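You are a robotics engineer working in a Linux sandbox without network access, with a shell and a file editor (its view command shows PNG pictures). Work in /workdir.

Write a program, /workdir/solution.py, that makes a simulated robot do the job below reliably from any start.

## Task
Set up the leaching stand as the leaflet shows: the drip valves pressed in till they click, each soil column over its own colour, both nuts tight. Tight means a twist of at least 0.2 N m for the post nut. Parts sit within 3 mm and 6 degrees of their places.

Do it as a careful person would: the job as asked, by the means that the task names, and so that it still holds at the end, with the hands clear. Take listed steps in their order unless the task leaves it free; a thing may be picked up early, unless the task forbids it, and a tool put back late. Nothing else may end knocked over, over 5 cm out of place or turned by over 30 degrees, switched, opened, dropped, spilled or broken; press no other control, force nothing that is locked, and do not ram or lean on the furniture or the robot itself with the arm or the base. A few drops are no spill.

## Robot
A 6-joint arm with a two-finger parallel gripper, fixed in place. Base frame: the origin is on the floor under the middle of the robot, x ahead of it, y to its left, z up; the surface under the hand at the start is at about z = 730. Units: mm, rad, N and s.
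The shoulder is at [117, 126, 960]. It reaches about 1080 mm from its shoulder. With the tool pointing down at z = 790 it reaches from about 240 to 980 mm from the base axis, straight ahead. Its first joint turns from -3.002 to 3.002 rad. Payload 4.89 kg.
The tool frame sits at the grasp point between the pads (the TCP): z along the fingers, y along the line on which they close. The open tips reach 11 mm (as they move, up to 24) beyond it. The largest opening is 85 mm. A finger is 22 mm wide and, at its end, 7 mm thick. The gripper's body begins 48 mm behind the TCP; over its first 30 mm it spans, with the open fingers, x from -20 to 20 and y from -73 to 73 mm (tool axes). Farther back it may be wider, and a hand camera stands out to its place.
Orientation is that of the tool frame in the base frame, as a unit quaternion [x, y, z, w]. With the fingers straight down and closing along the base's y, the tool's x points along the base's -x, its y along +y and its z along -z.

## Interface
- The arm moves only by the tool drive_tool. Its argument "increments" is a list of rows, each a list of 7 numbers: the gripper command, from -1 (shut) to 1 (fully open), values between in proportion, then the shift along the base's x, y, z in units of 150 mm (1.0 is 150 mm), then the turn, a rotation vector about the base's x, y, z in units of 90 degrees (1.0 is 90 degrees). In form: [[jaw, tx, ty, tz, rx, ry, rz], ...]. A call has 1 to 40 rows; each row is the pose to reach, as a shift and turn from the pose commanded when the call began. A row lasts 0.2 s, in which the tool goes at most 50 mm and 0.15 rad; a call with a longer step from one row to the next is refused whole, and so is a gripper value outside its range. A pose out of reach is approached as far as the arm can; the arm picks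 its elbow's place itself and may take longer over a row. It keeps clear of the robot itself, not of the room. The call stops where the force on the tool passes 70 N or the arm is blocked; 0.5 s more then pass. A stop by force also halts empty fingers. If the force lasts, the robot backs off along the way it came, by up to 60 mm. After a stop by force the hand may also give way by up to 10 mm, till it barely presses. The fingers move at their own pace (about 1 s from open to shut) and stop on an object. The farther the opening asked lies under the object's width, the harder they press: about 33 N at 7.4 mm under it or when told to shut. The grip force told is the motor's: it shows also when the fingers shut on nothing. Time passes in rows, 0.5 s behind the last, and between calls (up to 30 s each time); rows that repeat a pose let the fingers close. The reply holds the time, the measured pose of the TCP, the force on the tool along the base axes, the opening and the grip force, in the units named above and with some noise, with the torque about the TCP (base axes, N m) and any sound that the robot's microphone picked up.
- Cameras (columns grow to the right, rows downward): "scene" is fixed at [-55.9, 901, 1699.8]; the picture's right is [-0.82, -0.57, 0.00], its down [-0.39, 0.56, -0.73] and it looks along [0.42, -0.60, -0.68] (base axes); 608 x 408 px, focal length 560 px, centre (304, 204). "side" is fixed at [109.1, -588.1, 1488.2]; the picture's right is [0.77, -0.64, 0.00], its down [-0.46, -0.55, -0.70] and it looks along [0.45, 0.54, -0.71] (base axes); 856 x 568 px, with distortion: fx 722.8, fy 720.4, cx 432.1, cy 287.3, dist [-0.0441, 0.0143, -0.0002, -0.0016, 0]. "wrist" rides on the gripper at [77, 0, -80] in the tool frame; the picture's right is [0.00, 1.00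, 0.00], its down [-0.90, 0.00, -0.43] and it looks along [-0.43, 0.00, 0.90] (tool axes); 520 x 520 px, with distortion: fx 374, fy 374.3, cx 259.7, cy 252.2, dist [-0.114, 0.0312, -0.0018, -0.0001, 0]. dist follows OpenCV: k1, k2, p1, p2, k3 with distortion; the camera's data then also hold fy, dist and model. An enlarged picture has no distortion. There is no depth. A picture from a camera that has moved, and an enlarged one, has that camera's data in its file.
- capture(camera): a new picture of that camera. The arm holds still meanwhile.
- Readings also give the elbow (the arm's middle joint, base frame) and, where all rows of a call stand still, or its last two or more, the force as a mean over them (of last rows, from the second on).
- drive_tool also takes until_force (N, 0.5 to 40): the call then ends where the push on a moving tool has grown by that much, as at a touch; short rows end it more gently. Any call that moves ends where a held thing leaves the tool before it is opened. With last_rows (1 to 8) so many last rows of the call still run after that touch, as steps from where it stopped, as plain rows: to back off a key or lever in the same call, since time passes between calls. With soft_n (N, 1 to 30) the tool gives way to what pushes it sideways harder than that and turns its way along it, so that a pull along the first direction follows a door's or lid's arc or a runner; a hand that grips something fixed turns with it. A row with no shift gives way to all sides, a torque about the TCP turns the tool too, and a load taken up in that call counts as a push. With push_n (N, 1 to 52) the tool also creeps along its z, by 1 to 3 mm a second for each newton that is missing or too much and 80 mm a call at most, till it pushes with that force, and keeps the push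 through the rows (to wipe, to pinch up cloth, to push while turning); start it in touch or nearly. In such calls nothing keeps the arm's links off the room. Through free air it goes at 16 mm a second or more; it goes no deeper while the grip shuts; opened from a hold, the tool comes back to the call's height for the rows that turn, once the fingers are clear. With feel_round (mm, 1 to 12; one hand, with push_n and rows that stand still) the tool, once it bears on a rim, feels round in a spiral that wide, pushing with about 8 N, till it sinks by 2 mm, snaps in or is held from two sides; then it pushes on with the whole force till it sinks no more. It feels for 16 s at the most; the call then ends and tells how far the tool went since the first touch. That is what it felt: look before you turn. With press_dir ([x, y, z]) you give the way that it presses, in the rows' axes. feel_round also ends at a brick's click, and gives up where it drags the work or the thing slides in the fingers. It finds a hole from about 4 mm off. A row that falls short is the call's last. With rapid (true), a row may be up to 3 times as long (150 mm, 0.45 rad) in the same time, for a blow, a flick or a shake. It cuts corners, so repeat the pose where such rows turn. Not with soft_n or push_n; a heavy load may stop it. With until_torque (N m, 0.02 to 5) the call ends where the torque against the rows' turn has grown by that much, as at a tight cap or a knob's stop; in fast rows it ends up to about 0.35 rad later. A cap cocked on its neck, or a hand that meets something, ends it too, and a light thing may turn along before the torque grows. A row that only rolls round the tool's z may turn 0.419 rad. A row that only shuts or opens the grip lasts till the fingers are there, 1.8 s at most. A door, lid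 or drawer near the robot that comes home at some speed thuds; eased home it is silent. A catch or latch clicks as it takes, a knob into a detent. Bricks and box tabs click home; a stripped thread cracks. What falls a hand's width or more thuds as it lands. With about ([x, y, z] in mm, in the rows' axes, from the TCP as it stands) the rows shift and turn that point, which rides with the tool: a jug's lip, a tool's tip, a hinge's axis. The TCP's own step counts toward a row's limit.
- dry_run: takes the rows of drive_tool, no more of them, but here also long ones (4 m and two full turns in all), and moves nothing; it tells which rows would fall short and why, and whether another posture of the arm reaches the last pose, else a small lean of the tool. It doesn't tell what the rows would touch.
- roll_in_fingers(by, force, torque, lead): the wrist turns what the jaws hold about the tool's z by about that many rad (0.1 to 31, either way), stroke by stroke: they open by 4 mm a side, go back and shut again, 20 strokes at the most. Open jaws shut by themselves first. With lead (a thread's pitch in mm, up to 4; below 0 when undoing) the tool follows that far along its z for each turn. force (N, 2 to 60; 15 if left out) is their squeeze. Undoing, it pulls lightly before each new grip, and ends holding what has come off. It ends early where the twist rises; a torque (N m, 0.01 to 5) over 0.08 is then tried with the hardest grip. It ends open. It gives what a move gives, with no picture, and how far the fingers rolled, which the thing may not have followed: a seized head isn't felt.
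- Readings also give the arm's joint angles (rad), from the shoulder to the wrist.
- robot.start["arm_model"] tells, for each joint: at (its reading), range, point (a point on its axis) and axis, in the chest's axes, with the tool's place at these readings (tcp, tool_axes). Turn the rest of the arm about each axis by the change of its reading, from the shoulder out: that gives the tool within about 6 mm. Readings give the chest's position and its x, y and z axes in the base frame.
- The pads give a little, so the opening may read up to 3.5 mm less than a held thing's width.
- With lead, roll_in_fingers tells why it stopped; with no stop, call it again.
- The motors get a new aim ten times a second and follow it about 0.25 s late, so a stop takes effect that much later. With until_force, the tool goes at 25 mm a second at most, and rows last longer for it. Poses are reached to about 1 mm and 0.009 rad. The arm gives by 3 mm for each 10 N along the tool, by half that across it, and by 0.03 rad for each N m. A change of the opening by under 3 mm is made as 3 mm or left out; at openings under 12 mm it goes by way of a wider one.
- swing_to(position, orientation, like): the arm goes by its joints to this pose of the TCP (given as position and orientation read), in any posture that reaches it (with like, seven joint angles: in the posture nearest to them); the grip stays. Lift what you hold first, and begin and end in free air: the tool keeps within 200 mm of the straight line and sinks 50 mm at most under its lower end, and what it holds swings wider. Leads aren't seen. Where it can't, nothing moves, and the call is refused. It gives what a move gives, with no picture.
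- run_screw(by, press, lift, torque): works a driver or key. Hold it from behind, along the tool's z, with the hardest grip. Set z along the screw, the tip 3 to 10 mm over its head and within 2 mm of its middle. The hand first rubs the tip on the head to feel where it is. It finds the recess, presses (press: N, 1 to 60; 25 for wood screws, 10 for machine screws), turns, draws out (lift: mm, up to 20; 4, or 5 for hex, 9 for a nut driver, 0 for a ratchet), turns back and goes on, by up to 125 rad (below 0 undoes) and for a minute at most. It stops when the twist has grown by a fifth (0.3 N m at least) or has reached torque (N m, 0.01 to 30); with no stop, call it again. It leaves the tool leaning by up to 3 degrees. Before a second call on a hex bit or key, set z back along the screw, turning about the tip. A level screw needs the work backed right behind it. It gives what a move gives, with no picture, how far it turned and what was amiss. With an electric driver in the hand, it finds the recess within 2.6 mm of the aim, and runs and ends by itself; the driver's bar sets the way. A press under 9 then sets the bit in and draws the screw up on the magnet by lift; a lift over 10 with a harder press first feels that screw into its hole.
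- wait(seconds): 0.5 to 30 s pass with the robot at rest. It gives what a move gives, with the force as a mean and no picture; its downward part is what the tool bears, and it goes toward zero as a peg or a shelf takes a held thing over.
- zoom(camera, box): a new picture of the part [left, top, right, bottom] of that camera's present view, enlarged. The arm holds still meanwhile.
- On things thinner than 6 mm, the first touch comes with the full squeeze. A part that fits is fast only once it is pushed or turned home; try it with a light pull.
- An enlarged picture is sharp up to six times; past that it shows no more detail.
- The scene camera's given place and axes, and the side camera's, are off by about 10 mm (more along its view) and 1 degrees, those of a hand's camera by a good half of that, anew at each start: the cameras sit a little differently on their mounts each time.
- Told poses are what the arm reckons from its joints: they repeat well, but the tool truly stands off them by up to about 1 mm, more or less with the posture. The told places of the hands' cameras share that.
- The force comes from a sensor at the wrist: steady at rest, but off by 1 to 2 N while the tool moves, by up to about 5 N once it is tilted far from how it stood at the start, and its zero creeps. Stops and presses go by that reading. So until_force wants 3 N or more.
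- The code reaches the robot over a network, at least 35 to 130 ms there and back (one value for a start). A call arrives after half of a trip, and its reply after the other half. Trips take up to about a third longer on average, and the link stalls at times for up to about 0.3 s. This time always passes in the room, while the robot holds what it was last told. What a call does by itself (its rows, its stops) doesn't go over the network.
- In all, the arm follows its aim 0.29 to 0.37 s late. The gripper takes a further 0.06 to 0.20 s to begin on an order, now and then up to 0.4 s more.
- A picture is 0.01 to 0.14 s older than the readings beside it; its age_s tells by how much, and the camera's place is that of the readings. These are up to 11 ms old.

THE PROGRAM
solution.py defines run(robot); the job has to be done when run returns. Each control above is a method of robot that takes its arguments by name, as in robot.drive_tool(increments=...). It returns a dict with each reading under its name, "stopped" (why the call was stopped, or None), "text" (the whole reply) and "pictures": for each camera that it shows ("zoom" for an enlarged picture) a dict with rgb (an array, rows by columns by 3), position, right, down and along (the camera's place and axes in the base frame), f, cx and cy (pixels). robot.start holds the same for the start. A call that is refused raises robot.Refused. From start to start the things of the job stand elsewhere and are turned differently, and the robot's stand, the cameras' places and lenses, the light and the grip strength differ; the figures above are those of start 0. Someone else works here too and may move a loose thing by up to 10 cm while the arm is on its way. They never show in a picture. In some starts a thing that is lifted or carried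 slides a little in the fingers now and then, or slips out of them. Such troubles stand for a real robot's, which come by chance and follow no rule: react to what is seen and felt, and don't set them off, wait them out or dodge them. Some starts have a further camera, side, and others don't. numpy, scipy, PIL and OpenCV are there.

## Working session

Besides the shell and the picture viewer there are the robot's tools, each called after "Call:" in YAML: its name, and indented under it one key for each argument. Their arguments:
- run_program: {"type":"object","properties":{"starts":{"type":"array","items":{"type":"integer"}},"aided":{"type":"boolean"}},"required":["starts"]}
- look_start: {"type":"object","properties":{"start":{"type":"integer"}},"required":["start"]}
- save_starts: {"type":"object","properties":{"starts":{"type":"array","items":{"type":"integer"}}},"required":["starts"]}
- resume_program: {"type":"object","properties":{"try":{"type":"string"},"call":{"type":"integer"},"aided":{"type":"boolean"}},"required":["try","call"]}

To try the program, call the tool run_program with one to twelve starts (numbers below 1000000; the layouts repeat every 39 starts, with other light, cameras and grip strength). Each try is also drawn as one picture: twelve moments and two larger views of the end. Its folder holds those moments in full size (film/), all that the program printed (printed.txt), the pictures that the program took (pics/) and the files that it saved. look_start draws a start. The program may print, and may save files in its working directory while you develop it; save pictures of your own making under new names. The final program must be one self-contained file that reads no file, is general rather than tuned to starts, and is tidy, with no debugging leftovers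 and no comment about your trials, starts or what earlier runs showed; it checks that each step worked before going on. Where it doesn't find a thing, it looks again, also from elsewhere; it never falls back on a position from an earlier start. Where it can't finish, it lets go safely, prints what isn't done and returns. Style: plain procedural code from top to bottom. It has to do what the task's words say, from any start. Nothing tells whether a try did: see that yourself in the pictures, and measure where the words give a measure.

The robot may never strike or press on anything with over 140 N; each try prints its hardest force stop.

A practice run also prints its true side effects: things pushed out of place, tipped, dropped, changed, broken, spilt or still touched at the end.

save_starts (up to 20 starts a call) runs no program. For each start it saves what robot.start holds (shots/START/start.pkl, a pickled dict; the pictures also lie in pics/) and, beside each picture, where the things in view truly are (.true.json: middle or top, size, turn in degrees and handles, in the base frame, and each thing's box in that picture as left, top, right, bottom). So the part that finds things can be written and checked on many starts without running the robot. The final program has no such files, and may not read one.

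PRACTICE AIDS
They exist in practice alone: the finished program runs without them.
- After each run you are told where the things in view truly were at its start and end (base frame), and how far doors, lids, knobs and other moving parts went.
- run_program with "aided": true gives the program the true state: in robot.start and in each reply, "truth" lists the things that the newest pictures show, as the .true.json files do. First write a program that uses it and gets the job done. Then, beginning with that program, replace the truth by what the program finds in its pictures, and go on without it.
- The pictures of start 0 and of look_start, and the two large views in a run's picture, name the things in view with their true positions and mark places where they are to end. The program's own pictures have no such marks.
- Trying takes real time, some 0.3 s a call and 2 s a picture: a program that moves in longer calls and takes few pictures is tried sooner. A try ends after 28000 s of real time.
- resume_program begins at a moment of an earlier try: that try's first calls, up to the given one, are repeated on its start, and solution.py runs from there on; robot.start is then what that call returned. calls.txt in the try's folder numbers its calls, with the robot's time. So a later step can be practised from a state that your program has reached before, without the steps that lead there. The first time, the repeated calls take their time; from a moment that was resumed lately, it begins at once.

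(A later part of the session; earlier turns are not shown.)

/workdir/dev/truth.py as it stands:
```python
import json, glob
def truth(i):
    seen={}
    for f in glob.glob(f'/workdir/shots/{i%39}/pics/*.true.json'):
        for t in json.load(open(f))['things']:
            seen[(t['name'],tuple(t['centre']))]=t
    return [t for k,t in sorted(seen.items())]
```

```bash
cd /workdir && cat src/g_*.py src/h_*.py
```

```text
# ---------------------------------------------------------------- moving
# The rig is a dict with the robot, its last readings and all that is known of the table.

CRUISE_FLOOR = TABLE + 95


def note(rig, reply):
    rig.update(p=np.array(reply["position"], float), R=Rotation.from_quat(reply["orientation"]).as_matrix(),
               width=reply["width"], force=np.array(reply.get("mean force", reply["contact_force"]), float))
    return reply


def seated(rig):
    return [seat_of(rig["stand"], kind, x) for kind, x in rig["filled"]]


def around(rig, but=None):
    """All things on the table, but one."""
    things = [rig["stand"], *rig["fixtures"], *seated(rig), *rig["loose"]]
    return [thing for thing in things if thing is not but and thing is not None]


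def carried(rig):
    return dict(rig["held"], p=to_world(rig, rig["held"]["p"]), R=rig["R"] @ rig["held"]["R"])


def loaded_hand(rig):
    if not rig["held"]:
        return hand_points(85, 10)
    width = grip_width(rig["held"]["kind"])
    load = to_world(rig["held"], skin(rig["held"]["kind"]))
    return np.vstack([hand_points(width, width), np.insert(load, 3, 0, 1)])


def follow(rig, p, R, **options):
    """Drives the tool through the poses, one for each row, till a call is stopped."""
    for first in range(0, len(p), 22):
        shifts = (p[first:first + 22] - rig["p"]) / 150
        turns = spin_of(R[first:first + 22] @ rig["R"].T) / (90 * DEG)
        rows = np.insert(np.hstack([shifts, turns]), 0, rig["opening"] / 42.5 - 1, 1)
        reply = note(rig, rig["robot"].drive_tool(increments=rows.tolist(), **options))
        if reply["stopped"] or length(rig["p"] - p[:first + 22][-1]) > 7:
            break
    return reply


def move(rig, p, R=None, step=40, rest=0, **options):
    """Drives the tool straight to a pose, so many mm a row, and rests there for so many rows."""
    turn = spin_of(R @ rig["R"].T) if R is not None else np.zeros(3)
    count = int(max(length(p - rig["p"]) / step, length(turn) / 0.12)) + 1
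    shares = np.minimum(np.arange(1, count + rest + 1) / count, 1)
    return follow(rig, rig["p"] + np.outer(shares, p - rig["p"]),
                  np.array([spin(share * turn) @ rig["R"] for share in shares]), **options)


def settle(rig, p, R):
    """Brings the tool to a pose in free air as exactly as the arm can."""
    for _ in range(4):
        move(rig, p, R, step=20, rest=1)
        if length((rig["p"] - p)[:2]) < 0.5 and length(spin_of(R @ rig["R"].T)) < 0.005:
            break


def set_grip(rig, opening):
    rig["opening"] = opening
    move(rig, rig["p"], rest=3)


def route(start, end, hand, maps):
    """The lowest way by the joints, from above one tool pose to above another, that keeps the hand over all things."""
    p, R = np.array([start[0], end[0]]), np.array([start[1], end[1]])
    for level in (WIDE, ROOMY):
        least = np.maximum(14 - air_under(p, R, hand, maps, level), 0)
        for extra in sorted(product((0, 15, 35, 60, 90, 130, 180), repeat=2), key=sum):
            joints, margin, _ = posture(p + np.outer(least + extra, Z), R)
            if margin.min() > -0.02 and air_under(*tool_poses(np.linspace(*joints, 40)), hand, maps, level).min() > 8:
                places, axes = tool_poses(np.linspace(*joints, 600))
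                turned = length(spin_of(axes[1:] @ axes[:-1].transpose(0, 2, 1)))
                rows = np.r_[0, np.cumsum(np.maximum(length(np.diff(places, axis=0)) / 38, turned / 0.115))]
                picked = np.searchsorted(rows, np.linspace(0, rows[-1], int(rows[-1]) + 2))
                return places[picked], axes[picked]
    return None


def travel(rig, p, R):
    """Takes the tool up and across to a place straight above the given pose, or at it where that is high enough."""
    hand, maps = loaded_hand(rig), relief(around(rig), CRUISE_FLOOR)
    start, hub = (rig["p"], rig["R"]), (np.array([500, (rig["p"][1] + p[1]) / 2, 1080]), DOWN)
    legs = [route(start, (p, R), hand, maps)]
    if not all(legs):
        legs = [route(start, hub, hand, maps), route(hub, (p, R), hand, maps)]
    if not all(legs):
        return False
    for places, axes in legs:
        if length(places[0] - rig["p"]) > 3 and move(rig, places[0], axes[0], step=30)["stopped"]:
            return False
        if length(places[0] - rig["p"]) > 9 or follow(rig, places[1:], axes[1:])["stopped"]:
            return False
    return length(places[-1] - rig["p"]) < 9


def lower(rig, p, force):
    """Lowers the tool to a place or till it is held up, giving way sideways; tells how far short it stays."""
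    unloaded = rig["force"]
    move(rig, p, step=5, rest=1, until_force=force)
    for _ in range(5):
        height = rig["p"][2]
        if height < p[2] + 2.5:
            break
        move(rig, rig["p"], rest=2)
        give = 0.12 * (rig["force"] - unloaded)[:2]
        move(rig, np.r_[rig["p"][:2] + give, p[2]], step=4, rest=1, until_force=force)
        if rig["p"][2] > height - 0.4:
            break
    return rig["p"][2] - p[2]


# ---------------------------------------------------------------- looking

SIGHT = unit(np.array([-0.19, 0, 0.98]))
VIEW_AXES = np.array([spin(lean * DEG * way) @ spin(yaw * DEG * Z) @ DOWN for yaw in range(0, 360, 45)
                      for lean in (0, 14, 28, 42) for way in circle(0, 0, 1, 0, 1)[0][:12 if lean else 1]])


def look(rig, target, half):
    """A view, from where the hand is, of what lies within so many mm of the target."""
    lens = rig["robot"].start["pictures"]["wrist"]
    side = len(lens["rgb"])
    local = (to_local(rig, target) - CAMERA_PLACE) @ CAMERA_AXES
    scale = lens["f"] / max(local[2], 40)
    size = int(np.clip(half * scale, 45, side // 2))
    centre = np.clip(local[:2] * scale + (lens["cx"], lens["cy"]), size, side - size).astype(int)
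    reply = rig["robot"].zoom(camera="wrist", box=np.r_[centre - size, centre + size].tolist())
    fingers = {"kind": "fingers", "shape": make_shape(boxes=finger_boxes(rig["width"])[:6]), "p": rig["p"], "R": rig["R"]}
    return dict(make_view(reply["pictures"]["zoom"], rig["error"]), veils=[fingers], white=rig["white"])


def go_and_look(rig, target, distance, half, slant, yaw=None, earlier=(), thing=None):
    """A view of the target from about the given distance, slant and yaw of the hand: from another side than the
    earlier views, and from where the thing is least hidden."""
    stretch = np.repeat([1, 1.2, 1.5], len(VIEW_AXES))
    R = np.tile(VIEW_AXES, (3, 1, 1))
    sights = R @ SIGHT
    eyes = target - distance * stretch[:, None] * sights
    p = eyes - R @ CAMERA_PLACE
    costs = strain(p, R, 0) + 5 * stretch + ((np.arccos(-sights[:, 2]) / DEG - slant) / 15) ** 2
    if yaw is None:
        costs += 0.4 * length(posture(p, R)[0] - posture(rig["p"], rig["R"])[0])
    else:
        costs += 4 * length(R[..., 0] + spin(yaw * DEG * Z) @ X)
    for view in earlier:
        costs += 8 * np.maximum(1 - length(sights - unit(target - view["eye"])) / 0.85, 0)
    order = np.argsort(costs)[:min(300, np.isfinite(costs).sum())]
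    order = order[air_under(p[order], R[order], loaded_hand(rig), relief(around(rig), CRUISE_FLOOR), WIDE) > 8][:60]
    if thing:
        others = neighbours(around(rig), thing, 120)
        costs[order] -= [8 * len(outline(thing, eyes[k], others)[0]) / len(outline(thing, eyes[k])[0]) for k in order]
    for k in sorted(order, key=costs.item)[:4]:
        if travel(rig, p[k], R[k]):
            move(rig, p[k], R[k], rest=1)
            break
    view = look(rig, target, half)
    view["veils"] += [carried(rig)] if rig["held"] else []
    return view


def close_views(rig, thing, half):
    views = []
    for _ in range(2):
        views.append(go_and_look(rig, middle(thing), 2 * half + 70, half, 35, earlier=views, thing=thing))
    return views


def wide_views(rig, centre, xs, ys, slant):
    """Views of a grid of places round the centre."""
    places = [(x, y, 0) for k, y in enumerate(ys) for x in xs[::-1 if k % 2 else 1]]
    return [go_and_look(rig, np.r_[centre[:2], TABLE + 20] + place, 390, 175, slant, 0) for place in places]


def find_stand(rig):
    """Searches the table, from its middle outward, for the stand."""
    views = []
    for xs, ys in (((640,), (-20, 140)), ((500, 780), (-40, 160)), ((500, 760), (-260, 380))):
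        views += wide_views(rig, np.zeros(3), xs, ys, 11)
        guesses = guess_flat("stand", [explain(view, []) for view in views], TABLE, 4)
        for stand in accept(guesses, views, [], {"stand": 1}, 0.1):
            if tint_shares(stand, views)[None] > 0.3:
                return stand, views
    raise RuntimeError("the stand wasn't found")


def measure_stand(rig):
    """Finds the stand, and by views of it from all round the error of the camera's mount and the tones of white."""
    rig["stand"], _ = find_stand(rig)
    views = [go_and_look(rig, rig["stand"]["p"] + DECK * Z, distance, 170, slant, yaw)
             for yaw, slant, distance in ((0, 50, 380), (0, 10, 200), (90, 40, 330), (135, 15, 380), (135, 10, 200),
                                          (-45, 25, 220), (-90, 40, 330), (-135, 10, 290))]
    rig["stand"], rig["error"] = calibrate(rig["stand"], views)
    if rig["stand"]["support"] < 0.3:
        raise RuntimeError("the stand couldn't be measured")
    deck = to_world(rig["stand"], [(x, 28, DECK) for x in STATIONS])
    rig["white"] = np.median(np.vstack([sample(view["tones"], project(view, deck)[0]) for view in views]), axis=0)


def find_fixtures(rig, views):
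    fresh = [explain(view, [rig["stand"]]) for view in views]
    for kind, rest in (("leaflet", TABLE + 1), ("holder mat", TABLE), ("rail mat", TABLE)):
        if all(fixture["kind"] != kind for fixture in rig["fixtures"]):
            guesses = [guess for guess in guess_flat(kind, fresh, rest, 8)
                       if all(length(guess["p"] - mat["p"]) > 200 for mat in mats_of(rig))]
            rig["fixtures"] += accept(guesses, views, around(rig), {kind: 1}, 0.2)


def mats_of(rig):
    return [fixture for fixture in rig["fixtures"] if "mat" in fixture["kind"]]


def missing(rig):
    counts = {kind: count - sum(thing["kind"] == kind for thing in around(rig)) for kind, count in KIT.items()}
    return {kind: count for kind, count in counts.items() if count > 0}


def forget(rig, part):
    rig["loose"] = [other for other in rig["loose"] if other is not part]


def confirm(rig, part, views):
    """Fits a loose part anew, either way up, and gives it; where the views don't bear it out, it is forgotten."""
    forget(rig, part)
    guesses = [part, dict(part, p=2 * middle(part) - part["p"], R=part["R"] @ DOWN)][:2 if is_round(part) else 1]
    best = max((judge(guess, views, around(rig)) for guess in guesses), key=lambda thing: thing["merit"])
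    if best["merit"] < 0.24:
        return None
    rig["loose"].append(best)
    return best


def take_stock(rig, views, least):
    """Checks the loose parts that the views show well, and searches the views for those that are missing."""
    for part in list(rig["loose"]):
        if is_round(part) and len(showing(views, part, 50)) > 1:
            confirm(rig, part, views)
    rig["loose"] += find_parts(views, around(rig), missing(rig), least)


def survey(rig):
    """Looks over the whole table: first from above, on later calls from other places and farther afield."""
    xs, ys, slant = (((-160, -40, 80, 200), range(435, -436, -145), 11),
                     ((-230, -90, 50, 190, 300), range(-560, 561, 160), 25))[rig["surveys"] % 2]
    rig["surveys"] += 1
    views = wide_views(rig, rig["stand"]["p"], xs, ys, slant)
    find_fixtures(rig, views)
    take_stock(rig, views, 0.2)


def search_near(rig, place):
    take_stock(rig, wide_views(rig, place, (-65, 65), (-70, 70), 11), 0.3)


def follow_stand(rig, views):
    """Keeps up with small shifts of the stand, and searches for it after a large one."""
    stand = fit(rig["stand"], views, seated(rig), (4, 2.5, 1.5), (2, 2, 0.01, 1e-5, 1e-5, 0.02))
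    if stand["support"] > 0.25:
        rig["stand"] = stand
    else:
        stand, views = find_stand(rig)
        rig["stand"] = stand
        rig["stand"] = fit(stand, views, seated(rig), (4, 2.5, 1.5), (2, 2, 0.01, 1e-5, 1e-5, 0.02))
```

```bash
cd /workdir && cat src/i_*.py; cat dev/dbg.py; cat dev/mk.sh dev/tr.sh
```

```text
# ---------------------------------------------------------------- handling parts

def holding(rig):
    return rig["held"] is not None and abs(rig["width"] - grip_width(rig["held"]["kind"]) + 1) < 3.5


def withdraw(rig):
    """Lifts the empty hand straight up, clear of all things, and opens it."""
    rig["held"] = None
    air = air_under(rig["p"][None], rig["R"][None], loaded_hand(rig), relief(around(rig), CRUISE_FLOOR), ROOMY)[0]
    move(rig, rig["p"] + max(10 - air, 1) * Z, step=20)
    rig["opening"] = 85


def let_go(rig, opening):
    set_grip(rig, opening)
    withdraw(rig)


def between_pads(rig, part):
    """The part in the tool's axes, as the shutting pads centre and square it."""
    axes = rig["R"].T @ part["R"]
    along = unit(axes[:, 2] * (1, 0, 1))
    across = Y if axes[1, 1] > 0 else -Y
    centre = to_local(rig, middle(part)) * (1, 0, 1)
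    return dict(part, p=centre - along * height_of(part["kind"]) / 2,
                R=np.column_stack([np.cross(across, along), across, along]))


def pick(rig, part, grasp):
    """Takes up a part, after a last look that it is still there; tells whether the hand holds it."""
    p, R = grasp["p"], grasp["R"]
    rig["opening"] = grasp["opening"]
    if travel(rig, p, R):
        top = to_world(part, skin(part["kind"]))[:, 2].max()
        settle(rig, np.r_[p[:2], min(max(top + 38, p[2] + 15), rig["p"][2])], R)
        view = look(rig, middle(part), 60 if is_round(part) else 150)
        seen = fit(part, [view], neighbours(around(rig), part, 70), (3, 1.5), (3, 3, 0.05, 0.002, 0.002, 0.1))
        if seen["support"] > 0.2 and length(middle(seen) - middle(part)) < 3 and lower(rig, p, 7) < 3:
            rig["held"] = between_pads(rig, part)
            set_grip(rig, 0)
            if holding(rig):
                forget(rig, part)
                move(rig, rig["p"] + 25 * Z, step=10)
                return True
    let_go(rig, grasp["opening"])
    return False


def look_at_load(rig):
    """Measures how the held part sits in the fingers; tells by how much that differs from what was thought."""
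    part = carried(rig)
    view = look(rig, middle(part), 55 if is_round(part) else 150)
    shifts = [rig["R"] @ (x, 0, z) for x, z in product((0, -5, 5), (0, -5, 5, 10))]
    fits = [fit(dict(part, p=part["p"] + shift), [view], (), (4, 2.5, 1.5, 1), (4, 0.3, 4, 0.01, 0.15, 0.005), rig["R"])
            for shift in shifts]
    best = max(fits, key=lambda thing: thing["support"] - 0.004 * length(thing["p"] - part["p"]))
    if best["support"] > 0.2:
        rig["held"] = between_pads(rig, best)
    return length(carried(rig)["p"] - part["p"])


def bring(rig, goals):
    """Carries the held part to above the best of the goals, and gives the release that suits how it now sits."""
    maps = relief(around(rig))
    for _ in range(3):
        release = best_release(to_local(rig["held"], 0 * Z), rig["held"]["R"].T, goals, maps)
        if release["cost"] == np.inf or not travel(rig, release["p"], release["R"]) or not holding(rig):
            return None
        move(rig, rig["p"], rest=1)
        if look_at_load(rig) < 4:
            break
    R = spin(np.cross(release["R"] @ rig["held"]["R"][:, 2], release["goal"]["R"][:, 2])) @ release["R"]
    return dict(release, p=release["goal"]["p"] - R @ rig["held"]["p"], R=R)


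def put_down(rig, goals=None):
    """Sets the held part down on free ground."""
    goals = goals or resting_places(rig["held"]["kind"], mats_of(rig), relief(around(rig)))
    release = bring(rig, goals) if goals else None
    if release:
        move(rig, release["p"] + 25 * Z, release["R"], step=20, rest=1)
        lower(rig, release["p"] - 2 * Z, 5)
    elif holding(rig):
        lower(rig, np.r_[rig["p"][:2], TABLE], 5)
    if holding(rig):
        rig["loose"].append(carried(rig))
    let_go(rig, grip_width(rig["held"]["kind"]) + 12)


def insert(rig, release):
    """Lowers the held part into its seat, feeling for the hole where it meets the rim; tells whether it went in."""
    p, R, kind = release["p"], release["R"], rig["held"]["kind"]
    depth = SEATS[kind][1] - SEATS[kind][2]
    settle(rig, p + (depth + 7) * Z, R)
    short = lower(rig, p - 2 * Z, 10) - 2
    if short > 2 and holding(rig):
        move(rig, rig["p"], rest=2, push_n=10, feel_round=4, press_dir=[0, 0, -1])
        short = lower(rig, np.r_[rig["p"][:2], p[2] - 2], 10) - 2
    return short < 2 and holding(rig)


def push(rig, stroke):
    rig["opening"] = stroke["opening"]
    if travel(rig, stroke["p"], stroke["R"]):
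        settle(rig, stroke["p"] + 45 * Z, stroke["R"])
        if lower(rig, stroke["p"], 6) < 4:
            move(rig, rig["p"] + (STROKE + 4) * stroke["way"], step=2.5, until_force=8)
            move(rig, rig["p"] - 3 * stroke["way"])
    withdraw(rig)


def shift_aside(rig, part):
    """Moves a part to free ground, where it lies handier; tells whether there was a way to try it."""
    maps = relief(around(rig, part))
    goals = resting_places(part["kind"], mats_of(rig), maps)
    plan = plan_move(part, goals, maps)
    if plan["cost"] < np.inf and pick(rig, part, plan["grasp"]):
        put_down(rig, goals)
    return plan["cost"] < np.inf


def make_room(rig, part):
    """For a part that can't go straight to its seat: moves it, pushes it out, or moves a neighbour away."""
    if shift_aside(rig, part):
        return
    others = around(rig, part)
    stroke = plan_push(part, others, relief(others))
    hemmed_in = not any(grasps(part, relief([rig["stand"], *rig["fixtures"], *seated(rig)])))
    if stroke["cost"] == np.inf or not hemmed_in:
        for other in sorted(neighbours(rig["loose"], part, 70), key=lambda other: distance_to(other, middle(part))):
            other = confirm(rig, other, close_views(rig, other, 80)) if is_round(other) else None
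            if other and shift_aside(rig, other):
                return
    if stroke["cost"] < np.inf:
        push(rig, stroke)


def hand_over(rig, kind, x, height):
    """The best upright tool pose at the given height over a seat."""
    others = [thing for thing in around(rig) if (thing["kind"], thing.get("station")) != (kind, x)]
    release = best_release(height * Z, DOWN, [seat_of(rig["stand"], kind, x)], relief(others))
    if release["cost"] == np.inf or not travel(rig, release["p"], release["R"]):
        raise RuntimeError(f"the hand can't get over a {kind}")
    return release["p"], release["R"]


def press_valve(rig, x):
    """Presses a valve down with the shut fingertips till it clicks; tells whether it is home."""
    rig["opening"] = 0
    p, R = hand_over(rig, "valve", x, height_of("valve") + tip_reach(0))
    settle(rig, p + 20 * Z, R)
    unloaded = rig["force"][2]
    clicked = "heard" in move(rig, p - 2 * Z, step=3, until_force=6)["text"]
    while rig["force"][2] - unloaded < (15 if clicked else 54) and -2 < rig["p"][2] - p[2] < 12:
        clicked |= "heard" in move(rig, rig["p"] - 2 * Z, rest=2)["text"]
    home = abs(rig["p"][2] - p[2]) < (2 if clicked else 1)
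    move(rig, rig["p"] + 30 * Z, step=10)
    withdraw(rig)
    return home


def tighten_nut(rig, x):
    """Runs a nut down its post till the twist is reached; tells whether it is tight on the guide bar."""
    rig["opening"] = grip_width("nut") + 14
    p, R = hand_over(rig, "nut", x, tip_reach(grip_width("nut")) + 4)
    settle(rig, p + 28 * Z, R)
    lower(rig, p + SEATS["nut"][2] * Z, 6)
    for _ in range(5):
        reply = note(rig, rig["robot"].roll_in_fingers(by=31, force=15, torque=0.3, lead=1))
        if reply["stopped"] or rig["p"][2] < p[2] - 3:
            break
    tight = "torque" in (reply["stopped"] or "") and rig["p"][2] < p[2] + 2.5
    withdraw(rig)
    return tight


def check_seat(rig, kind, x):
    """Looks whether a part sits in its seat; one that is there but askew counts as loose again."""
    views = close_views(rig, seat_of(rig["stand"], kind, x), 110 if kind in GRIPS else 160)
    rig["filled"].append((kind, x))
    follow_stand(rig, views)
    rig["filled"].pop()
    seat = seat_of(rig["stand"], kind, x)
    part = fit(seat, views, around(rig), (4, 2.5, 1.5), (2, 2, 4, 0.05, 0.05, 0.02))
    in_place = length(part["p"] - seat["p"]) < 3 and tilt_of(part["R"]) < 6 * DEG
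    if part["support"] > 0.2 and not in_place:
        rig["loose"].append(part)
    return part["support"] > 0.2 and in_place


# ---------------------------------------------------------------- the job

STEPS = (("vial", STATIONS), ("valve bar", (0.0,)), ("valve", STATIONS), ("guide bar", (0.0,)), ("nut", POSTS),
         ("column", STATIONS), ("cup", STATIONS))


def seats_for(rig, part, places):
    if part["kind"] == "column":
        places = [x for x in places if COLOURS[STATIONS.index(x)] == part.get("colour")]
    return [seat_of(rig["stand"], part["kind"], x, SEATS[part["kind"]][2]) for x in places]


def plan_for(rig, part, places):
    return plan_move(part, seats_for(rig, part, places), relief(around(rig, part)))


def fit_one(rig, kind, places):
    """One attempt to bring a part of the kind to one of the empty places."""
    parts = [part for part in rig["loose"] if part["kind"] == kind]
    if not parts:
        survey(rig)
        return
    guess = min(parts, key=lambda part: plan_for(rig, part, places)["cost"])
    part = confirm(rig, guess, close_views(rig, guess, 80 if is_round(guess) else 160))
    if not part:
        search_near(rig, guess["p"])
        return
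    plan = plan_for(rig, part, places)
    if plan["cost"] == np.inf:
        make_room(rig, part)
        return
    if not pick(rig, part, plan["grasp"]):
        return
    for _ in range(3):
        release = bring(rig, seats_for(rig, part, places))
        if release and insert(rig, release):
            x = release["goal"]["station"]
            let_go(rig, release["opening"])
            fast = press_valve(rig, x) if kind == "valve" else tighten_nut(rig, x) if kind == "nut" else True
            if check_seat(rig, kind, x) and fast:
                rig["filled"].append((kind, x))
            return
        if not release or not holding(rig):
            break
        follow_stand(rig, close_views(rig, rig["stand"], 160))
    if holding(rig):
        put_down(rig)
    else:
        withdraw(rig)
        search_near(rig, rig["p"])


def assemble(rig):
    measure_stand(rig)
    survey(rig)
    if len(rig["fixtures"]) < 3:
        survey(rig)
    if len(rig["fixtures"]) < 3:
        raise RuntimeError("the leaflet or a mat wasn't found")
    for kind, places in STEPS:
        for _ in range(8 + 4 * len(places)):
            empty = [x for x in places if (kind, x) not in rig["filled"]]
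            if empty and rig["surveys"] < 8:
                fit_one(rig, kind, empty)
        if any((kind, x) not in rig["filled"] for x in places):
            raise RuntimeError(f"a {kind} couldn't be found or fitted")


def run(robot):
    rig = {"robot": robot, "opening": 85, "error": np.zeros(6), "white": np.array([5.1, 0, 0]), "stand": None,
           "fixtures": [], "loose": [], "filled": [], "held": None, "surveys": 0}
    note(rig, robot.start)
    try:
        assemble(rig)
        print("The stand is set up.")
    except (RuntimeError, robot.Refused) as trouble:
        undone = [kind for kind, places in STEPS for x in places if (kind, x) not in rig["filled"]]
        print(f"Stopped: {trouble}. Not fitted: {', '.join(undone)}.")
        if holding(rig):
            put_down(rig)
    withdraw(rig)
    travel(rig, np.array([400.0, 0.0, 1080.0]), DOWN)


# ---- development trace
import time as _t, pickle as _pk, traceback as _tb
np.set_printoptions(precision=1,suppress=True,linewidth=200)
_D={'n':0,'t':0,'truth':None,'depth':0,'last':None,'views':0}
_log=open('trace.txt','w')
def _P(*a): print('%4d %5.0f'%(_D['n'],_D['t']),'  '*_D['depth'],*a,file=_log,flush=True)
def _s(x):
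    if isinstance(x,dict) and 'kind' in x: return '<%s %s ax%s m%.2f s%.2f%s>'%(x['kind'],middle(x),np.round(x['R'][:,2]*100).astype(int),x.get('merit',0),x.get('support',0),_tr(x))
    if isinstance(x,dict) and 'robot' in x: return ''
    if isinstance(x,dict) and 'opening' in x: return '{c%.1f p%s tilt%d o%d}'%(x['cost'],x['p'],tool_tilt(x['R'])/DEG,x['opening'])
    if isinstance(x,(list,dict)): return '[%d]'%len(x)
    if isinstance(x,(float,np.floating)): return '%.1f'%x
    return str(x)
def _tr(x):
    T=_D['truth']
    if not T: return ''
    T=T['things'] if isinstance(T,dict) else T
    c=[np.array(t['centre'])-middle(x) for t in T if t['name'].endswith(x['kind']) and 'centre' in t]
    if not c or x['kind'] not in KIT: return ''
    d=min(c,key=length)
    return ' T%s'%d if length(d)<30 else ' T-'
_note=note
def note(rig,reply):
    _note(rig,reply); _D['rig']=rig
    if reply is not rig['robot'].start: _D['n']+=1
    _D['t']=reply['t']; _D['truth']=reply.get('truth') or _D['truth']
    extra=[l for l in reply['text'].split('\n') if l and not l.startswith(('chest','elbow','joint','orientation','t:','position','contact_force','ft_torque','width','grasp_force','mean force','truth'))]
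    extra=[('stop' if 'as much as was asked' in l else l[:170]) for l in extra if 'pics/' not in l]
    if extra and not reply['pictures']: _P('   .',rig['p'],'F',rig['force'],'w',rig['width'],' | '.join(extra))
    return reply
def _wrap(name,pre=False):
    f=globals()[name]
    def g(*a,**k):
        if pre: _P(name,*[_s(x) for x in a]); _D['depth']+=1
        try: r=f(*a,**k)
        finally: _D['depth']-=pre
        if not pre or r is not None: _P(name,*([] if pre else [_s(x) for x in a]),'->',_s(r))
        return r
    globals()[name]=g
for _n in ('fit_one','pick','put_down','insert','push','shift_aside','make_room','press_valve','tighten_nut','check_seat','survey','search_near'): _wrap(_n,True)
for _n in ('confirm','lower'): _wrap(_n)
def _strip(o):
    if isinstance(o,dict): return {k:_strip(v) for k,v in o.items() if k not in('robot','tones','unexplained','uncovered') and not(k=='shape' and o['kind']!='fingers')}
    if isinstance(o,list): return [_strip(v) for v in o]
    return o
_look=look
def look(rig,target,half):
    v=_look(rig,target,half); d=_strip(v); d['rgb']=cv2.imencode('.png',v['rgb'])[1] if _SAVE else None
    _pk.dump(dict(view=d,rig=_strip(rig),truth=_D['truth']),open('v%04d.pkl'%_D['n'],'wb')); return v
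_travel=travel
def travel(rig,p,R):
    r=_travel(rig,p,R)
    if not r: _P('TRAVEL FAILED',rig['p'],p,tool_tilt(R)/DEG)
    return r
_fit=fit
def fit(thing,views,*a,**k):
    r=_fit(thing,views,*a,**k); who=_tb.extract_stack(limit=2)[0].name
    if who in('pick','check_seat','follow_stand'): _P(' fit',thing['kind'],'d',middle(r)-middle(thing),'rot',spin_of(r['R']@thing['R'].T)/DEG,'s%.2f'%r['support'])
    return r
_lal=look_at_load
def look_at_load(rig):
    h=rig['held']; r=_lal(rig); g=rig['held']; T=_tr(carried(rig))
    _P('load d',middle(g)-middle(h),'rot %.1f'%(spin_of(g['R']@h['R'].T)[1]/DEG),'s%.2f'%g['support'],T); return r
_stock=take_stock
def take_stock(rig,views,least):
    t0=_t.time(); _D['depth']+=1; old=[middle(x) for x in rig['loose']]; _stock(rig,views,least)
    for x in rig['loose']:
        if all(length(middle(x)-o)>3 for o in old): _P('new',_s(x))
    _P('missing',missing(rig),'cpu %d'%(_t.time()-t0)); _D['depth']-=1
_ms=measure_stand
def measure_stand(rig):
    _ms(rig); _P('stand',rig['stand']['p'],spin_of(rig['stand']['R'])/DEG,'s%.2f'%rig['stand']['support'],'err',rig['error'][:3],rig['error'][3:]*1000,rig['white'])
_f1=fit_one
def fit_one(rig,kind,places):
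    _pk.dump(_strip(rig),open('rig%04d.pkl'%_D['n'],'wb'))
    if kind==_STOP: raise RuntimeError('dev stop')
    return _f1(rig,kind,places)
_run=run
def run(robot):
    t0=_t.time(); z=robot.zoom
    def zoom(**k):
        r=z(**k); _D['n']+=1; _D['truth']=r.get('truth'); return r
    robot.zoom=zoom
    try: _run(robot)
    except Exception: _P(_tb.format_exc()); print(_tb.format_exc()[-600:])
    print('calls',_D['n'],'sim',_D['t'],'real',int(_t.time()-t0),'cpu',int(_t.process_time()))
_SAVE=True; _STOP=None
#!/bin/bash
# mk.sh [extra python line]: solution.py with the development trace
cd /workdir; cat src/*.py dev/dbg.py > solution.py; echo "$1" >> solution.py; python -c "
import os;os.chdir('/tmp');exec(open('/workdir/solution.py').read())"
#!/bin/bash
# tr.sh run_start from to [grep -v pattern]: compact trace
awk -v a=$2 -v b=$3 '$1>=a && $1<=b' /workdir/runs/$1/trace.txt | grep -v -E "w [0-9.]+ stops so far: [0-9]+, the hardest at [0-9]+ N$" | sed -E "s/stops so far: [0-9]+, the hardest at [0-9]+ N//" | grep -v -E "${4:-XXXX}" | sed -E 's/^ *([0-9]+) +[0-9]+/\1/; s/confirm +<[^>]*(T->|>) \[[0-9]+\]/confirm/; s/(pick|make_room|shift_aside) +<([a-z ]+)\[[^>]*(T->|>)/\1 \2/; s/ +/ /g; s/\[ /[/g; s/ \]/]/g; s/-?0\.([] ])/0\1/g; s/([[ -])0\./\1./g; s/ T->/>/'
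```

```bash
cd /workdir; cat dev/rv.py; ls dev runs; cat dev/lib.py
```

```text
from lib import *
def unstrip(o):
    if isinstance(o,dict):
        d={k:unstrip(v) if k!='shape' else v for k,v in o.items()}
        if d.get('kind') in SHAPES: d['shape']=SHAPES[d['kind']]
        return d
    if isinstance(o,list): return [unstrip(v) for v in o]
    return o
def RV(run,a,b=None):
    "views of a run between two call numbers, each with rig and truth"
    out=[]
    for f in sorted(glob.glob(f'/workdir/runs/{run}/v*.pkl')):
        n=int(os.path.basename(f)[1:-4])
        if a<=n<=(b or a):
            d=unstrip(pickle.load(open(f,'rb'))); v=d['view']; A=v['told_axes']
            w=make_view(dict(rgb=cv2.imdecode(v['rgb'],1),f=v['f'],cx=v['centre'][0],cy=v['centre'][1],position=v['told_eye'],right=A[:,0],down=A[:,1],along=A[:,2]),d['rig']['error'])
            out.append(dict(w,veils=v['veils'],white=v['white'],rig=d['rig'],truth=d['truth'],n=n))
    return out
def show(views,cols=4,s=0.6,marks=True):
    ims=[]
    for v in views:
        r=v['rig']; T=around(r)+([carried(r)] if r['held'] else []) if marks else []
        im=overlay(v,T,s,T); cv2.putText(im,str(v['n']),(3,15),0,.5,(0,255,255)); ims.append(im)
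    tile(ims,min(cols,len(ims)))
if __name__=='__main__':
    V=[]
    for a in sys.argv[1:]:
        if 'start' in a: run=a
        else: V+=RV(run,*map(int,a.split('-')))
    show(V,int(os.environ.get('C',4)),float(os.environ.get('S',.6)),os.environ.get('M','1')=='1')
dev:
all.py
base.py
cache.py
cal.pkl
dbg.py
e1.py
e2.py
e3.py
e4.py
e5.py
exp_common.py
exp_data.py
lib.py
mk.sh
mont.py
ortho.py
par.sh
rv.py
t1.py
t10.py
t11.py
t12.py
t13.py
t14.py
t15.py
t16.py
t2.py
t3.py
t4.py
t5.py
t6.py
t7.py
t8.py
t9.py
tr.sh
tri.py
truth.py

runs:
003_start0
004_start0
005_start0
006_start0
007_start0
007_start11
007_start22
007_start25
007_start6
007_start8
008_start1
008_start10
008_start12
008_start13
008_start2
008_start3
008_start4
008_start5
008_start7
008_start9
009_start14
009_start15
009_start16
009_start17
009_start18
009_start19
009_start20
009_start21
009_start23
009_start24
010_start0
011_start0
012_start0
013_start0
014_start0
015_start0
016_start0
017_start0
017_start1
017_start16
017_start8
import glob,pickle,sys,time,os
sys.path.insert(0,'/workdir/dev')
from truth import truth
exec(compile(''.join(open(f).read() for f in sorted(glob.glob('/workdir/src/*.py'))),'/workdir/dev/all.py','exec'))
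open('/workdir/dev/all.py','w').write(''.join(open(f).read() for f in sorted(glob.glob('/workdir/src/*.py'))))
np.set_printoptions(precision=2,suppress=True,linewidth=170)
def overlay(view,things,s=1,others=(),g=0.7,crop=None,size=480):
    im=(255*(view['rgb'][:,:,::-1]/255.)**g).astype(np.uint8)
    o=np.zeros(2)
    if crop is not None:
        c,d=project(view,crop[0]); h=crop[1]*view['f']/d; s=size/(2*h); o=c-h
        im=cv2.warpAffine(im,np.array([[s,0,-o[0]*s],[0,s,-o[1]*s]]),(size,size),flags=cv2.INTER_CUBIC)
    else:
        im=cv2.warpAffine(im,np.array([[s,0,0],[0,s,0.]]),(int(im.shape[1]*s),int(im.shape[0]*s)),flags=cv2.INTER_CUBIC)
    for t in things:
        P,_=outline(t,view['eye'],[x for x in others if x is not t]+view['veils'])
        for u in (project(view,P)[0]-o)*s:
            if abs(u).max()<5000: cv2.circle(im,(int(u[0]*16),int(u[1]*16)),12,(255,0,255),-1,cv2.LINE_AA,4)
    return im
def tile(ims,cols,out='/workdir/pics/m.png'):
    ims=list(ims)
    while len(ims)%cols: ims.append(ims[0]*0)
    cv2.imwrite(out,np.vstack([np.hstack(ims[i:i+cols]) for i in range(0,len(ims),cols)]))
def gradient_on(thing,shape,views,others=()):
    t=dict(thing,shape=shape); tot=[]
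    for v in views:
        P,T=outline(t,v['eye'],[dict(thing,veil=-1.0)]+list(others))
        if len(P)<3: continue
        u,d=project(v,P); a=unit(project(v,P+T)[0]-u); n=a[:,::-1]*(1,-1); k=in_picture(v,u)
        if k.sum()<3: continue
        g=length(sample(v['tones'],(u+.6*n)[k])-sample(v['tones'],(u-.6*n)[k]))
        tot+=list(np.sqrt(g))
    return np.mean(tot) if tot else 0
def peaks1(f,xs,n=3):
    y=np.array([f(x) for x in xs]); i=[k for k in range(1,len(xs)-1) if y[k]>y[k-1] and y[k]>=y[k+1]]
    return [(round(float(xs[k]),2),round(float(y[k]),2)) for k in sorted(i,key=lambda k:-y[k])[:n]]
def peaks2(f,xs,ys,n=4):
    M=np.array([[f(x,y) for y in ys] for x in xs],np.float32); D=cv2.dilate(M,np.ones((3,3)))
    return [(round(float(xs[i]),2),round(float(ys[j]),2),round(float(M[i,j]),2)) for i,j in sorted(zip(*np.nonzero(M>=D)),key=lambda k:-M[k])[:n]]
def load(s):
    A=pickle.load(open(f'/workdir/data/v{s}.pkl','rb'))
    p,R,err=pickle.load(open('/workdir/dev/cal.pkl','rb'))[s]
    out=(thing_at('stand',p,R),err)+tuple([make_view(v,err) for v in A if v['name']==n] for n in ('survey','find','cal'))
    P=to_world(out[0],[(x,28,22) for x in STATIONS]); w=np.median(np.vstack([sample(v['tones'],project(v,P)[0]) for v in out[4]]),0)
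    for v in out[2]+out[3]+out[4]: v['white']=w
    return out
```

View /workdir/start0/pics/000_side.png

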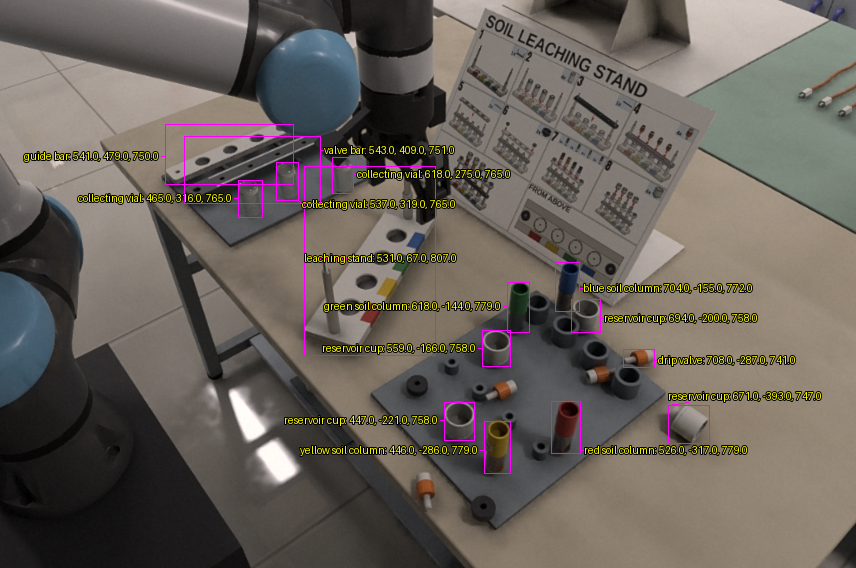

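```bash
cd /workdir/dev && bash tr.sh 017_start8 0 2000 | cut -c1-170 | head -230
```

```text
31 stand [662.7 -2.1 730] [0 0 -134.4] s0.62 err [-1.2 .4 5.5] [-3.3 -3.7 -9.7] [5.1 0 .1]
31 survey 
115 new <valve bar [778.1 316.9 748.8] ax[8 0 100] m0.82 s0.82 T[-2.1 .1 .2]>
115 new <guide bar [697.8 395.5 749.5] ax[0 -2 100] m0.82 s0.82 T[-1.8 -.5 .5]>
115 new <cup [673.7 -303.2 757.7] ax[0 0 100] m0.68 s0.68 T[-1.7 .2 .3]>
115 new <cup [616.8 -415.3 757.6] ax[0 0 100] m0.65 s0.65 T[-1.8 .3 .4]>
115 new <cup [731.7 -270.9 757.9] ax[0 0 100] m0.65 s0.65 T[-1.7 -.1 .1]>
115 new <cup [731.7 -387.7 758.] ax[0 1 100] m0.65 s0.65 T[-1.7 .7 0]>
115 new <valve [633. -202.1 747.4] ax[-100 1 -4] m0.63 s0.63 T[-2. .1 .6]>
115 new <valve [524.4 -269.9 738.5] ax[49 87 -1] m0.61 s0.61>
115 new <valve [533.2 -342.8 739.3] ax[55 -84 1] m0.61 s0.61>
115 new <valve [811.8 -435.9 740.6] ax[45 -89 -6] m0.58 s0.58>
115 new <column [766.9 -212.9 779.5] ax[-1 0 100] m0.57 s0.57 T[-1.9 -.1 -.5]>
115 new <column [855.8 -357. 771.2] ax[-1 0 100] m0.57 s0.57 T[-1.8 0 .8]>
115 new <column [725.1 -188.8 779.1] ax[-1 0 100] m0.53 s0.53 T[-2.1 -.2 -.1]>
115 new <column [909.4 -298.3 740.3] ax[100 -5 1] m0.50 s0.53 T[-1.4 .3 1.7]>
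115 new <nut [614.6 -362.3 745.7] ax[6 -2 100] m0.71 s0.71>
115 new <nut [746.6 -335.3 746.1] ax[3 -1 100] m0.67 s0.67>
115 new <vial [546.2 217.5 764.2] ax[0 0 100] m0.51 s0.51 T[-2.2 -.5 .8]>
115 new <vial [882. 270.8 743.6] ax[100 2 2] m0.50 s0.53 T[-2. -.8 .4]>
115 new <vial [589.3 285.5 764.2] ax[3 0 100] m0.50 s0.50 T[-1.3 -.5 .8]>
115 new <vial [776.5 138.1 744.1] ax[-15 -99 0] m0.47 s0.47 T[-1.5 -.1 .9]>
115 missing {} cpu 91
115 fit_one vial [4]
121 confirm -> <vial [545.4 218. 764.6] ax[-1 1 100] m0.58 s0.58 T[-1.4 -1. .4]>
121 pick vial {c0.2 p[545.2 218.2 789.8] tilt0 o48}
127 fit vial d [.7 -.7 0] rot [0 0 -.1] s0.58
128 lower [545.2 218.2 789.8] 7 -> -.2
130 pick -> True
134 load d [-.6 0 .1] rot .9 s0.52 T[-1.4 -1. .6]
134 insert {c0.1 p[681.6 16.3 791.6] tilt0 o44}
136 lower [681.6 16.3 789.6] 10 -> .8
136 insert -> True
138 check_seat vial -27.5
145 fit stand d [.6 .3 0] rot [0 0 0] s0.58
145 fit vial d [.5 .2 -1.7] rot [.4 -1.2 0] s0.49
145 check_seat -> True
145 fit_one vial [3]
151 confirm -> <vial [589.7 285.6 765.7] ax[-2 0 100] m0.57 s0.57 T[-1.7 -.6 -.7]>
151 pick vial {c0.2 p[589.2 285.6 790.9] tilt0 o48}
154 fit vial d [-.4 .1 0] rot [0 .1 -.3] s0.57
155 lower [589.2 285.6 790.9] 7 -> -.3
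157 pick -> True
161 load d [.6 0 1.] rot 1.0 s0.57 T[-.6 .4 .7]
161 insert {c0.1 p[720.9 56.8 792.4] tilt1 o44}
163 . [720.4 57. 802.5] F [-.6 -.1 -.2] w 29.6 stop
165 . [720.3 56.6 802.1] F [-.2 -.3 0] w 29.6 stop
167 . [720.9 56.7 802.1] F [-.6 -.4 .4] w 29.6 stop
167 lower [720.9 56.8 790.4] 10 -> 11.7
168 . [719.9 56.9 790] F [-1.9 -1.1 6.4] w 29.6 the tool went since the first touch: [-.8, .5, -11.7] | stopped in row 3: it sank and bears again, or is held from two sid
169 lower [719.9 56.9 790.4] 10 -> -.4
169 insert -> True
171 check_seat vial -82.5
178 fit stand d [-.7 -.4 0] rot [0 0 -.1] s0.66
178 fit vial d [.1 1. -1.4] rot [1.2 .3 0] s0.55
178 check_seat -> True
178 fit_one vial [2]
185 confirm -> <vial [880.9 270.5 745.] ax[100 3 0] m0.63 s0.63 T[-.9 -.5 -1.]>
185 make_room vial 
185 shift_aside vial 
185 shift_aside -> False
185 push {c-.9 p[852. 321.4 756.3] tilt0 o70}
188 lower [852. 321.4 756.3] 6 -> .3
191 fit_one vial [2]
198 confirm -> <vial [776.1 138.3 744.5] ax[-16 -99 0] m0.57 s0.57 T[-1.1 -.3 .5]>
198 make_room vial 
198 shift_aside vial 
198 pick vial {c0.7 p[779.3 159. 758.4] tilt29 o48}
201 fit vial d [-.6 .2 0] rot [0 0 -.2] s0.59
202 lower [779.3 159. 758.4] 7 -> -.3
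204 pick -> True
204 put_down [39]
208 load d [.2 0 -.9] rot -1.1 s0.48 T[-1.8 -.4 -.4]
210 . [623.9 153.1 758.5] F [-1.8 .8 -.5] w 29.6 stop
212 . [623.8 153. 758.5] F [-1.9 1.2 -1.] w 29.6 stop
212 lower [623.5 153.1 755.3] 5 -> 3.2
214 shift_aside -> True
214 fit_one vial [2]
222 confirm -> <vial [602.9 150.3 744.] ax[-97 -24 -2] m0.55 s0.55 T[-1.9 -1.3 1.]>
222 pick vial {c1.4 p[583.1 145.4 756.] tilt46 o48}
226 fit vial d [1. 0 0] rot [0 0 -.1] s0.54
227 lower [583.1 145.4 756.] 7 -> .2
229 pick -> True
233 load d [-1.1 0 0] rot -.1 s0.67 T[-1. -.6 2.5]
233 insert {c1.1 p[613.1 -52.6 786.9] tilt45 o44}
236 lower [613.1 -52.6 784.9] 10 -> .3
236 insert -> True
238 check_seat vial 82.5
245 fit stand d [.5 -.2 0] rot [0 0 0] s0.56
245 fit vial d [.2 -.1 -2.1] rot [.1 -.2 0] s0.53
245 check_seat -> True
245 fit_one vial [1]
251 confirm -> None
251 search_near [853.4 269.7 745.1]
263 new <vial [903.1 261. 743.] ax[100 -9 1] m0.48 s0.52 T[-2.1 -1. 1.]>
263 missing {} cpu 1
263 fit_one vial [1]
270 confirm -> <vial [902. 260.4 744.] ax[100 -6 1] m0.54 s0.54 T[-1. -.4 0]>
270 make_room vial 
270 shift_aside vial 
270 pick vial {c3.3 p[911.7 259.8 757.7] tilt15 o37}
276 fit vial d [.2 0 0] rot [0 0 -.7] s0.63
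277 lower [911.7 259.8 757.7] 7 -> .0
279 pick -> True
279 put_down [39]
283 load d [1.1 0 -.4] rot 1.0 s0.56 T[-.8 -.7 0]
285 . [595.7 140.4 757.9] F [-.4 -.1 .6] w 29.6 stop
285 lower [595.1 140.5 756.7] 5 -> 1.2
287 shift_aside -> True
287 fit_one vial [1]
294 confirm -> <vial [603. 147.6 743.5] ax[-72 -70 2] m0.53 s0.55 T[-1. .4 .5]>
294 pick vial {c1.9 p[587.7 132.6 753.1] tilt58 o48}
301 fit vial d [.4 -.4 0] rot [0 0 -.1] s0.56
302 lower [587.7 132.6 753.1] 7 -> -.0
304 pick -> True
308 load d [.3 0 -.4] rot 1.7 s0.48 T[0 -.4 .3]
308 insert {c0.5 p[649.1 -14.4 787.6] tilt31 o44}
312 lower [649.1 -14.4 785.6] 10 -> .5
312 insert -> True
314 check_seat vial 27.5
321 fit stand d [-.6 .6 0] rot [0 0 .1] s0.57
321 fit vial d [.7 .2 -1.7] rot [.7 -.6 0] s0.49
321 check_seat -> True
321 fit_one valve bar [1]
327 confirm -> <valve bar [777.4 317.5 749.2] ax[8 -1 100] m0.85 s0.85 T[-1.4 -.5 -.2]>
327 pick valve bar {c0.1 p[778.7 317.4 766.3] tilt4 o54}
333 fit valve bar d [-.2 -.5 0] rot [0 0 -.1] s0.78
334 lower [778.7 317.4 766.3] 7 -> .3
336 pick -> True
340 load d [-.8 0 1.] rot -.2 s0.85 T[-1.7 -.9 1.3]
340 insert {c0.1 p[662. -2.3 826.4] tilt0 o50}
345 lower [662. -2.3 824.4] 10 -> 1.0
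345 insert -> True
347 check_seat valve bar .0
354 fit stand d [1.3 -1.1 0] rot [0 0 0] s0.46
354 fit valve bar d [-.3 -.4 -.5] rot [-4.5 -4.5 0] s0.72
354 check_seat -> False
354 fit_one valve bar [1]
360 confirm -> <valve bar [663.4 -3.5 807.2] ax[-8 8 99] m0.72 s0.72 T[-2.4 .5 .8]>
360 pick valve bar {c0.3 p[662.2 -2.3 821.8] tilt6 o54}
366 fit valve bar d [-1.3 .1 0] rot [0 0 0] s0.79
367 lower [662.2 -2.3 821.8] 7 -> -.6
369 pick -> True
374 load d [-2.1 0 .5] rot -.2 s0.82 T[-1.8 -.6 1.1]
374 insert {c0.1 p[662.3 -4.4 822.6] tilt0 o50}
379 lower [662.3 -4.4 820.6] 10 -> 1.1
379 insert -> True
381 check_seat valve bar .0
388 fit stand d [-.3 0 0] rot [0 0 0] s0.52
388 fit valve bar d [.4 -.4 -1.5] rot [.4 .6 0] s0.81
388 check_seat -> True
388 fit_one valve [4]
395 confirm -> <valve [632.4 -202.2 747.2] ax[-100 1 0] m0.67 s0.67 T[-1.4 .2 .8]>
395 pick valve {c3.1 p[613.9 -202. 761.8] tilt59 o38}
400 fit valve d [-.8 -.4 0] rot [0 0 .3] s0.66
401 lower [613.9 -202. 761.8] 7 -> .4
403 pick -> True
407 load d [-1.6 0 .4] rot -.1 s0.65 T[1.2 1.5 1.1]
407 insert {c0.5 p[696.1 26.2 846.1] tilt30 o34}
409 . [695.7 26.3 852.4] F [-.9 .9 -.4] w 19.6 stop
411 . [695.7 26.4 852.4] F [-1.1 1.2 -.5] w 19.6 stop
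411 lower [696.1 26.2 844.1] 10 -> 8.3
412 . [694.4 25.2 841.1] F [-2.2 1.6 5.4] w 19.6 the tool went since the first touch: [-1.6, -1.4, -11.4] | stopped in row 3: it sank and bears again, or is held from two
413 lower [694.4 25.2 844.1] 10 -> -.5
413 insert -> True
415 press_valve -27.5
420 . [682.6 16.4 869.1] F [.1 -.2 .6] w .0 stop
425 . [682.8 16.5 863.7] F [-.7 .8 12.6] w .0 heard: snap
429 press_valve -> True
429 check_seat valve -27.5
435 fit stand d [-.5 1.1 0] rot [0 0 0] s0.48
435 fit valve d [.1 -.8 -.7] rot [1. .5 0] s0.61
435 check_seat -> True
435 fit_one valve [3]
441 confirm -> <valve [523.5 -269.6 739.2] ax[48 88 0] m0.66 s0.66>
441 pick valve {c2.5 p[529. -259.7 758.6] tilt30 o27}
447 fit valve d [.1 -.4 0] rot [0 0 -.3] s0.66
448 lower [529. -259.7 758.6] 7 -> 1.1
450 pick -> True
455 load d [-1.3 0 -.6] rot 1.1 s0.67 T-
455 insert {c1.9 p[622.3 -52.6 840.6] tilt58 o34}
457 lower [622.3 -52.6 838.6] 10 -> 2.3
457 insert -> True
459 press_valve 82.5
464 . [605.4 -61. 870.1] F [.4 -.1 .5] w .0 stop
471 . [605.9 -61.6 863.6] F [-1. -1. 16.4] w .0 heard: snap
473 press_valve -> True
473 check_seat valve 82.5
479 fit stand d [0 -.6 0] rot [0 0 0] s0.52
479 fit valve d [.4 -.1 -.7] rot [.6 .3 0] s0.62
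479 check_seat -> True
479 fit_one valve [2]
485 confirm -> <valve [532.3 -342.6 739.4] ax[54 -84 -2] m0.62 s0.62>
485 make_room valve 
485 shift_aside valve 
485 pick valve {c7.0 p[526.4 -333.5 759.] tilt28 o27}
488 fit valve d [.2 -.1 0] rot [0 0 -.1] s0.66
489 lower [526.4 -333.5 759.] 7 -> .6
491 pick -> True
491 put_down [36]
495 load d [-1.2 0 1.5] rot 2.2 s0.50 T-
497 . [626.4 248.5 767.1] F [-.8 .7 -1.] w 19.2 stop
497 lower [626.3 248.7 766.1] 5 -> 1.0
499 shift_aside -> True
499 fit_one valve [2]
506 confirm -> <valve [619.4 239.5 747.8] ax[-63 -78 -1] m0.69 s0.69>
506 pick valve {c1.3 p[612.2 230.6 767.] tilt30 o38}
513 fit valve d [0 .3 0] rot [0 0 -.2] s0.68
514 lower [612.2 230.6 767.] 7 -> -.1
516 pick -> True
520 load d [.4 0 .1] rot 1.4 s0.59 T-
520 insert {c1.8 p[661.1 -30.1 839.4] tilt58 o34}
523 lower [661.1 -30.1 837.4] 10 -> .2
523 insert -> True
525 press_valve 27.5
532 . [644.5 -23. 869.6] F [.5 -.1 .6] w .0 stop
537 . [644.5 -22.6 864.1] F [-2. .4 15.2] w .0 heard: snap
541 press_valve -> True
541 check_seat valve 27.5
547 fit stand d [-.1 0 0] rot [0 0 -.1] s0.44
547 fit valve d [.6 0 -.7] rot [.7 .5 0] s0.61
547 check_seat -> True
547 fit_one valve [1]
553 confirm -> <valve [811.2 -436. 740.3] ax[45 -89 -7] m0.61 s0.61>
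553 make_room valve 
553 shift_aside valve 
553 pick valve {c2.3 p[809. -439.9 761.3] tilt14 o38}
557 fit valve d [-.5 -.3 0] rot [0 0 -.2] s0.61
558 lower [809. -439.9 761.3] 7 -> .6
560 pick -> True
```

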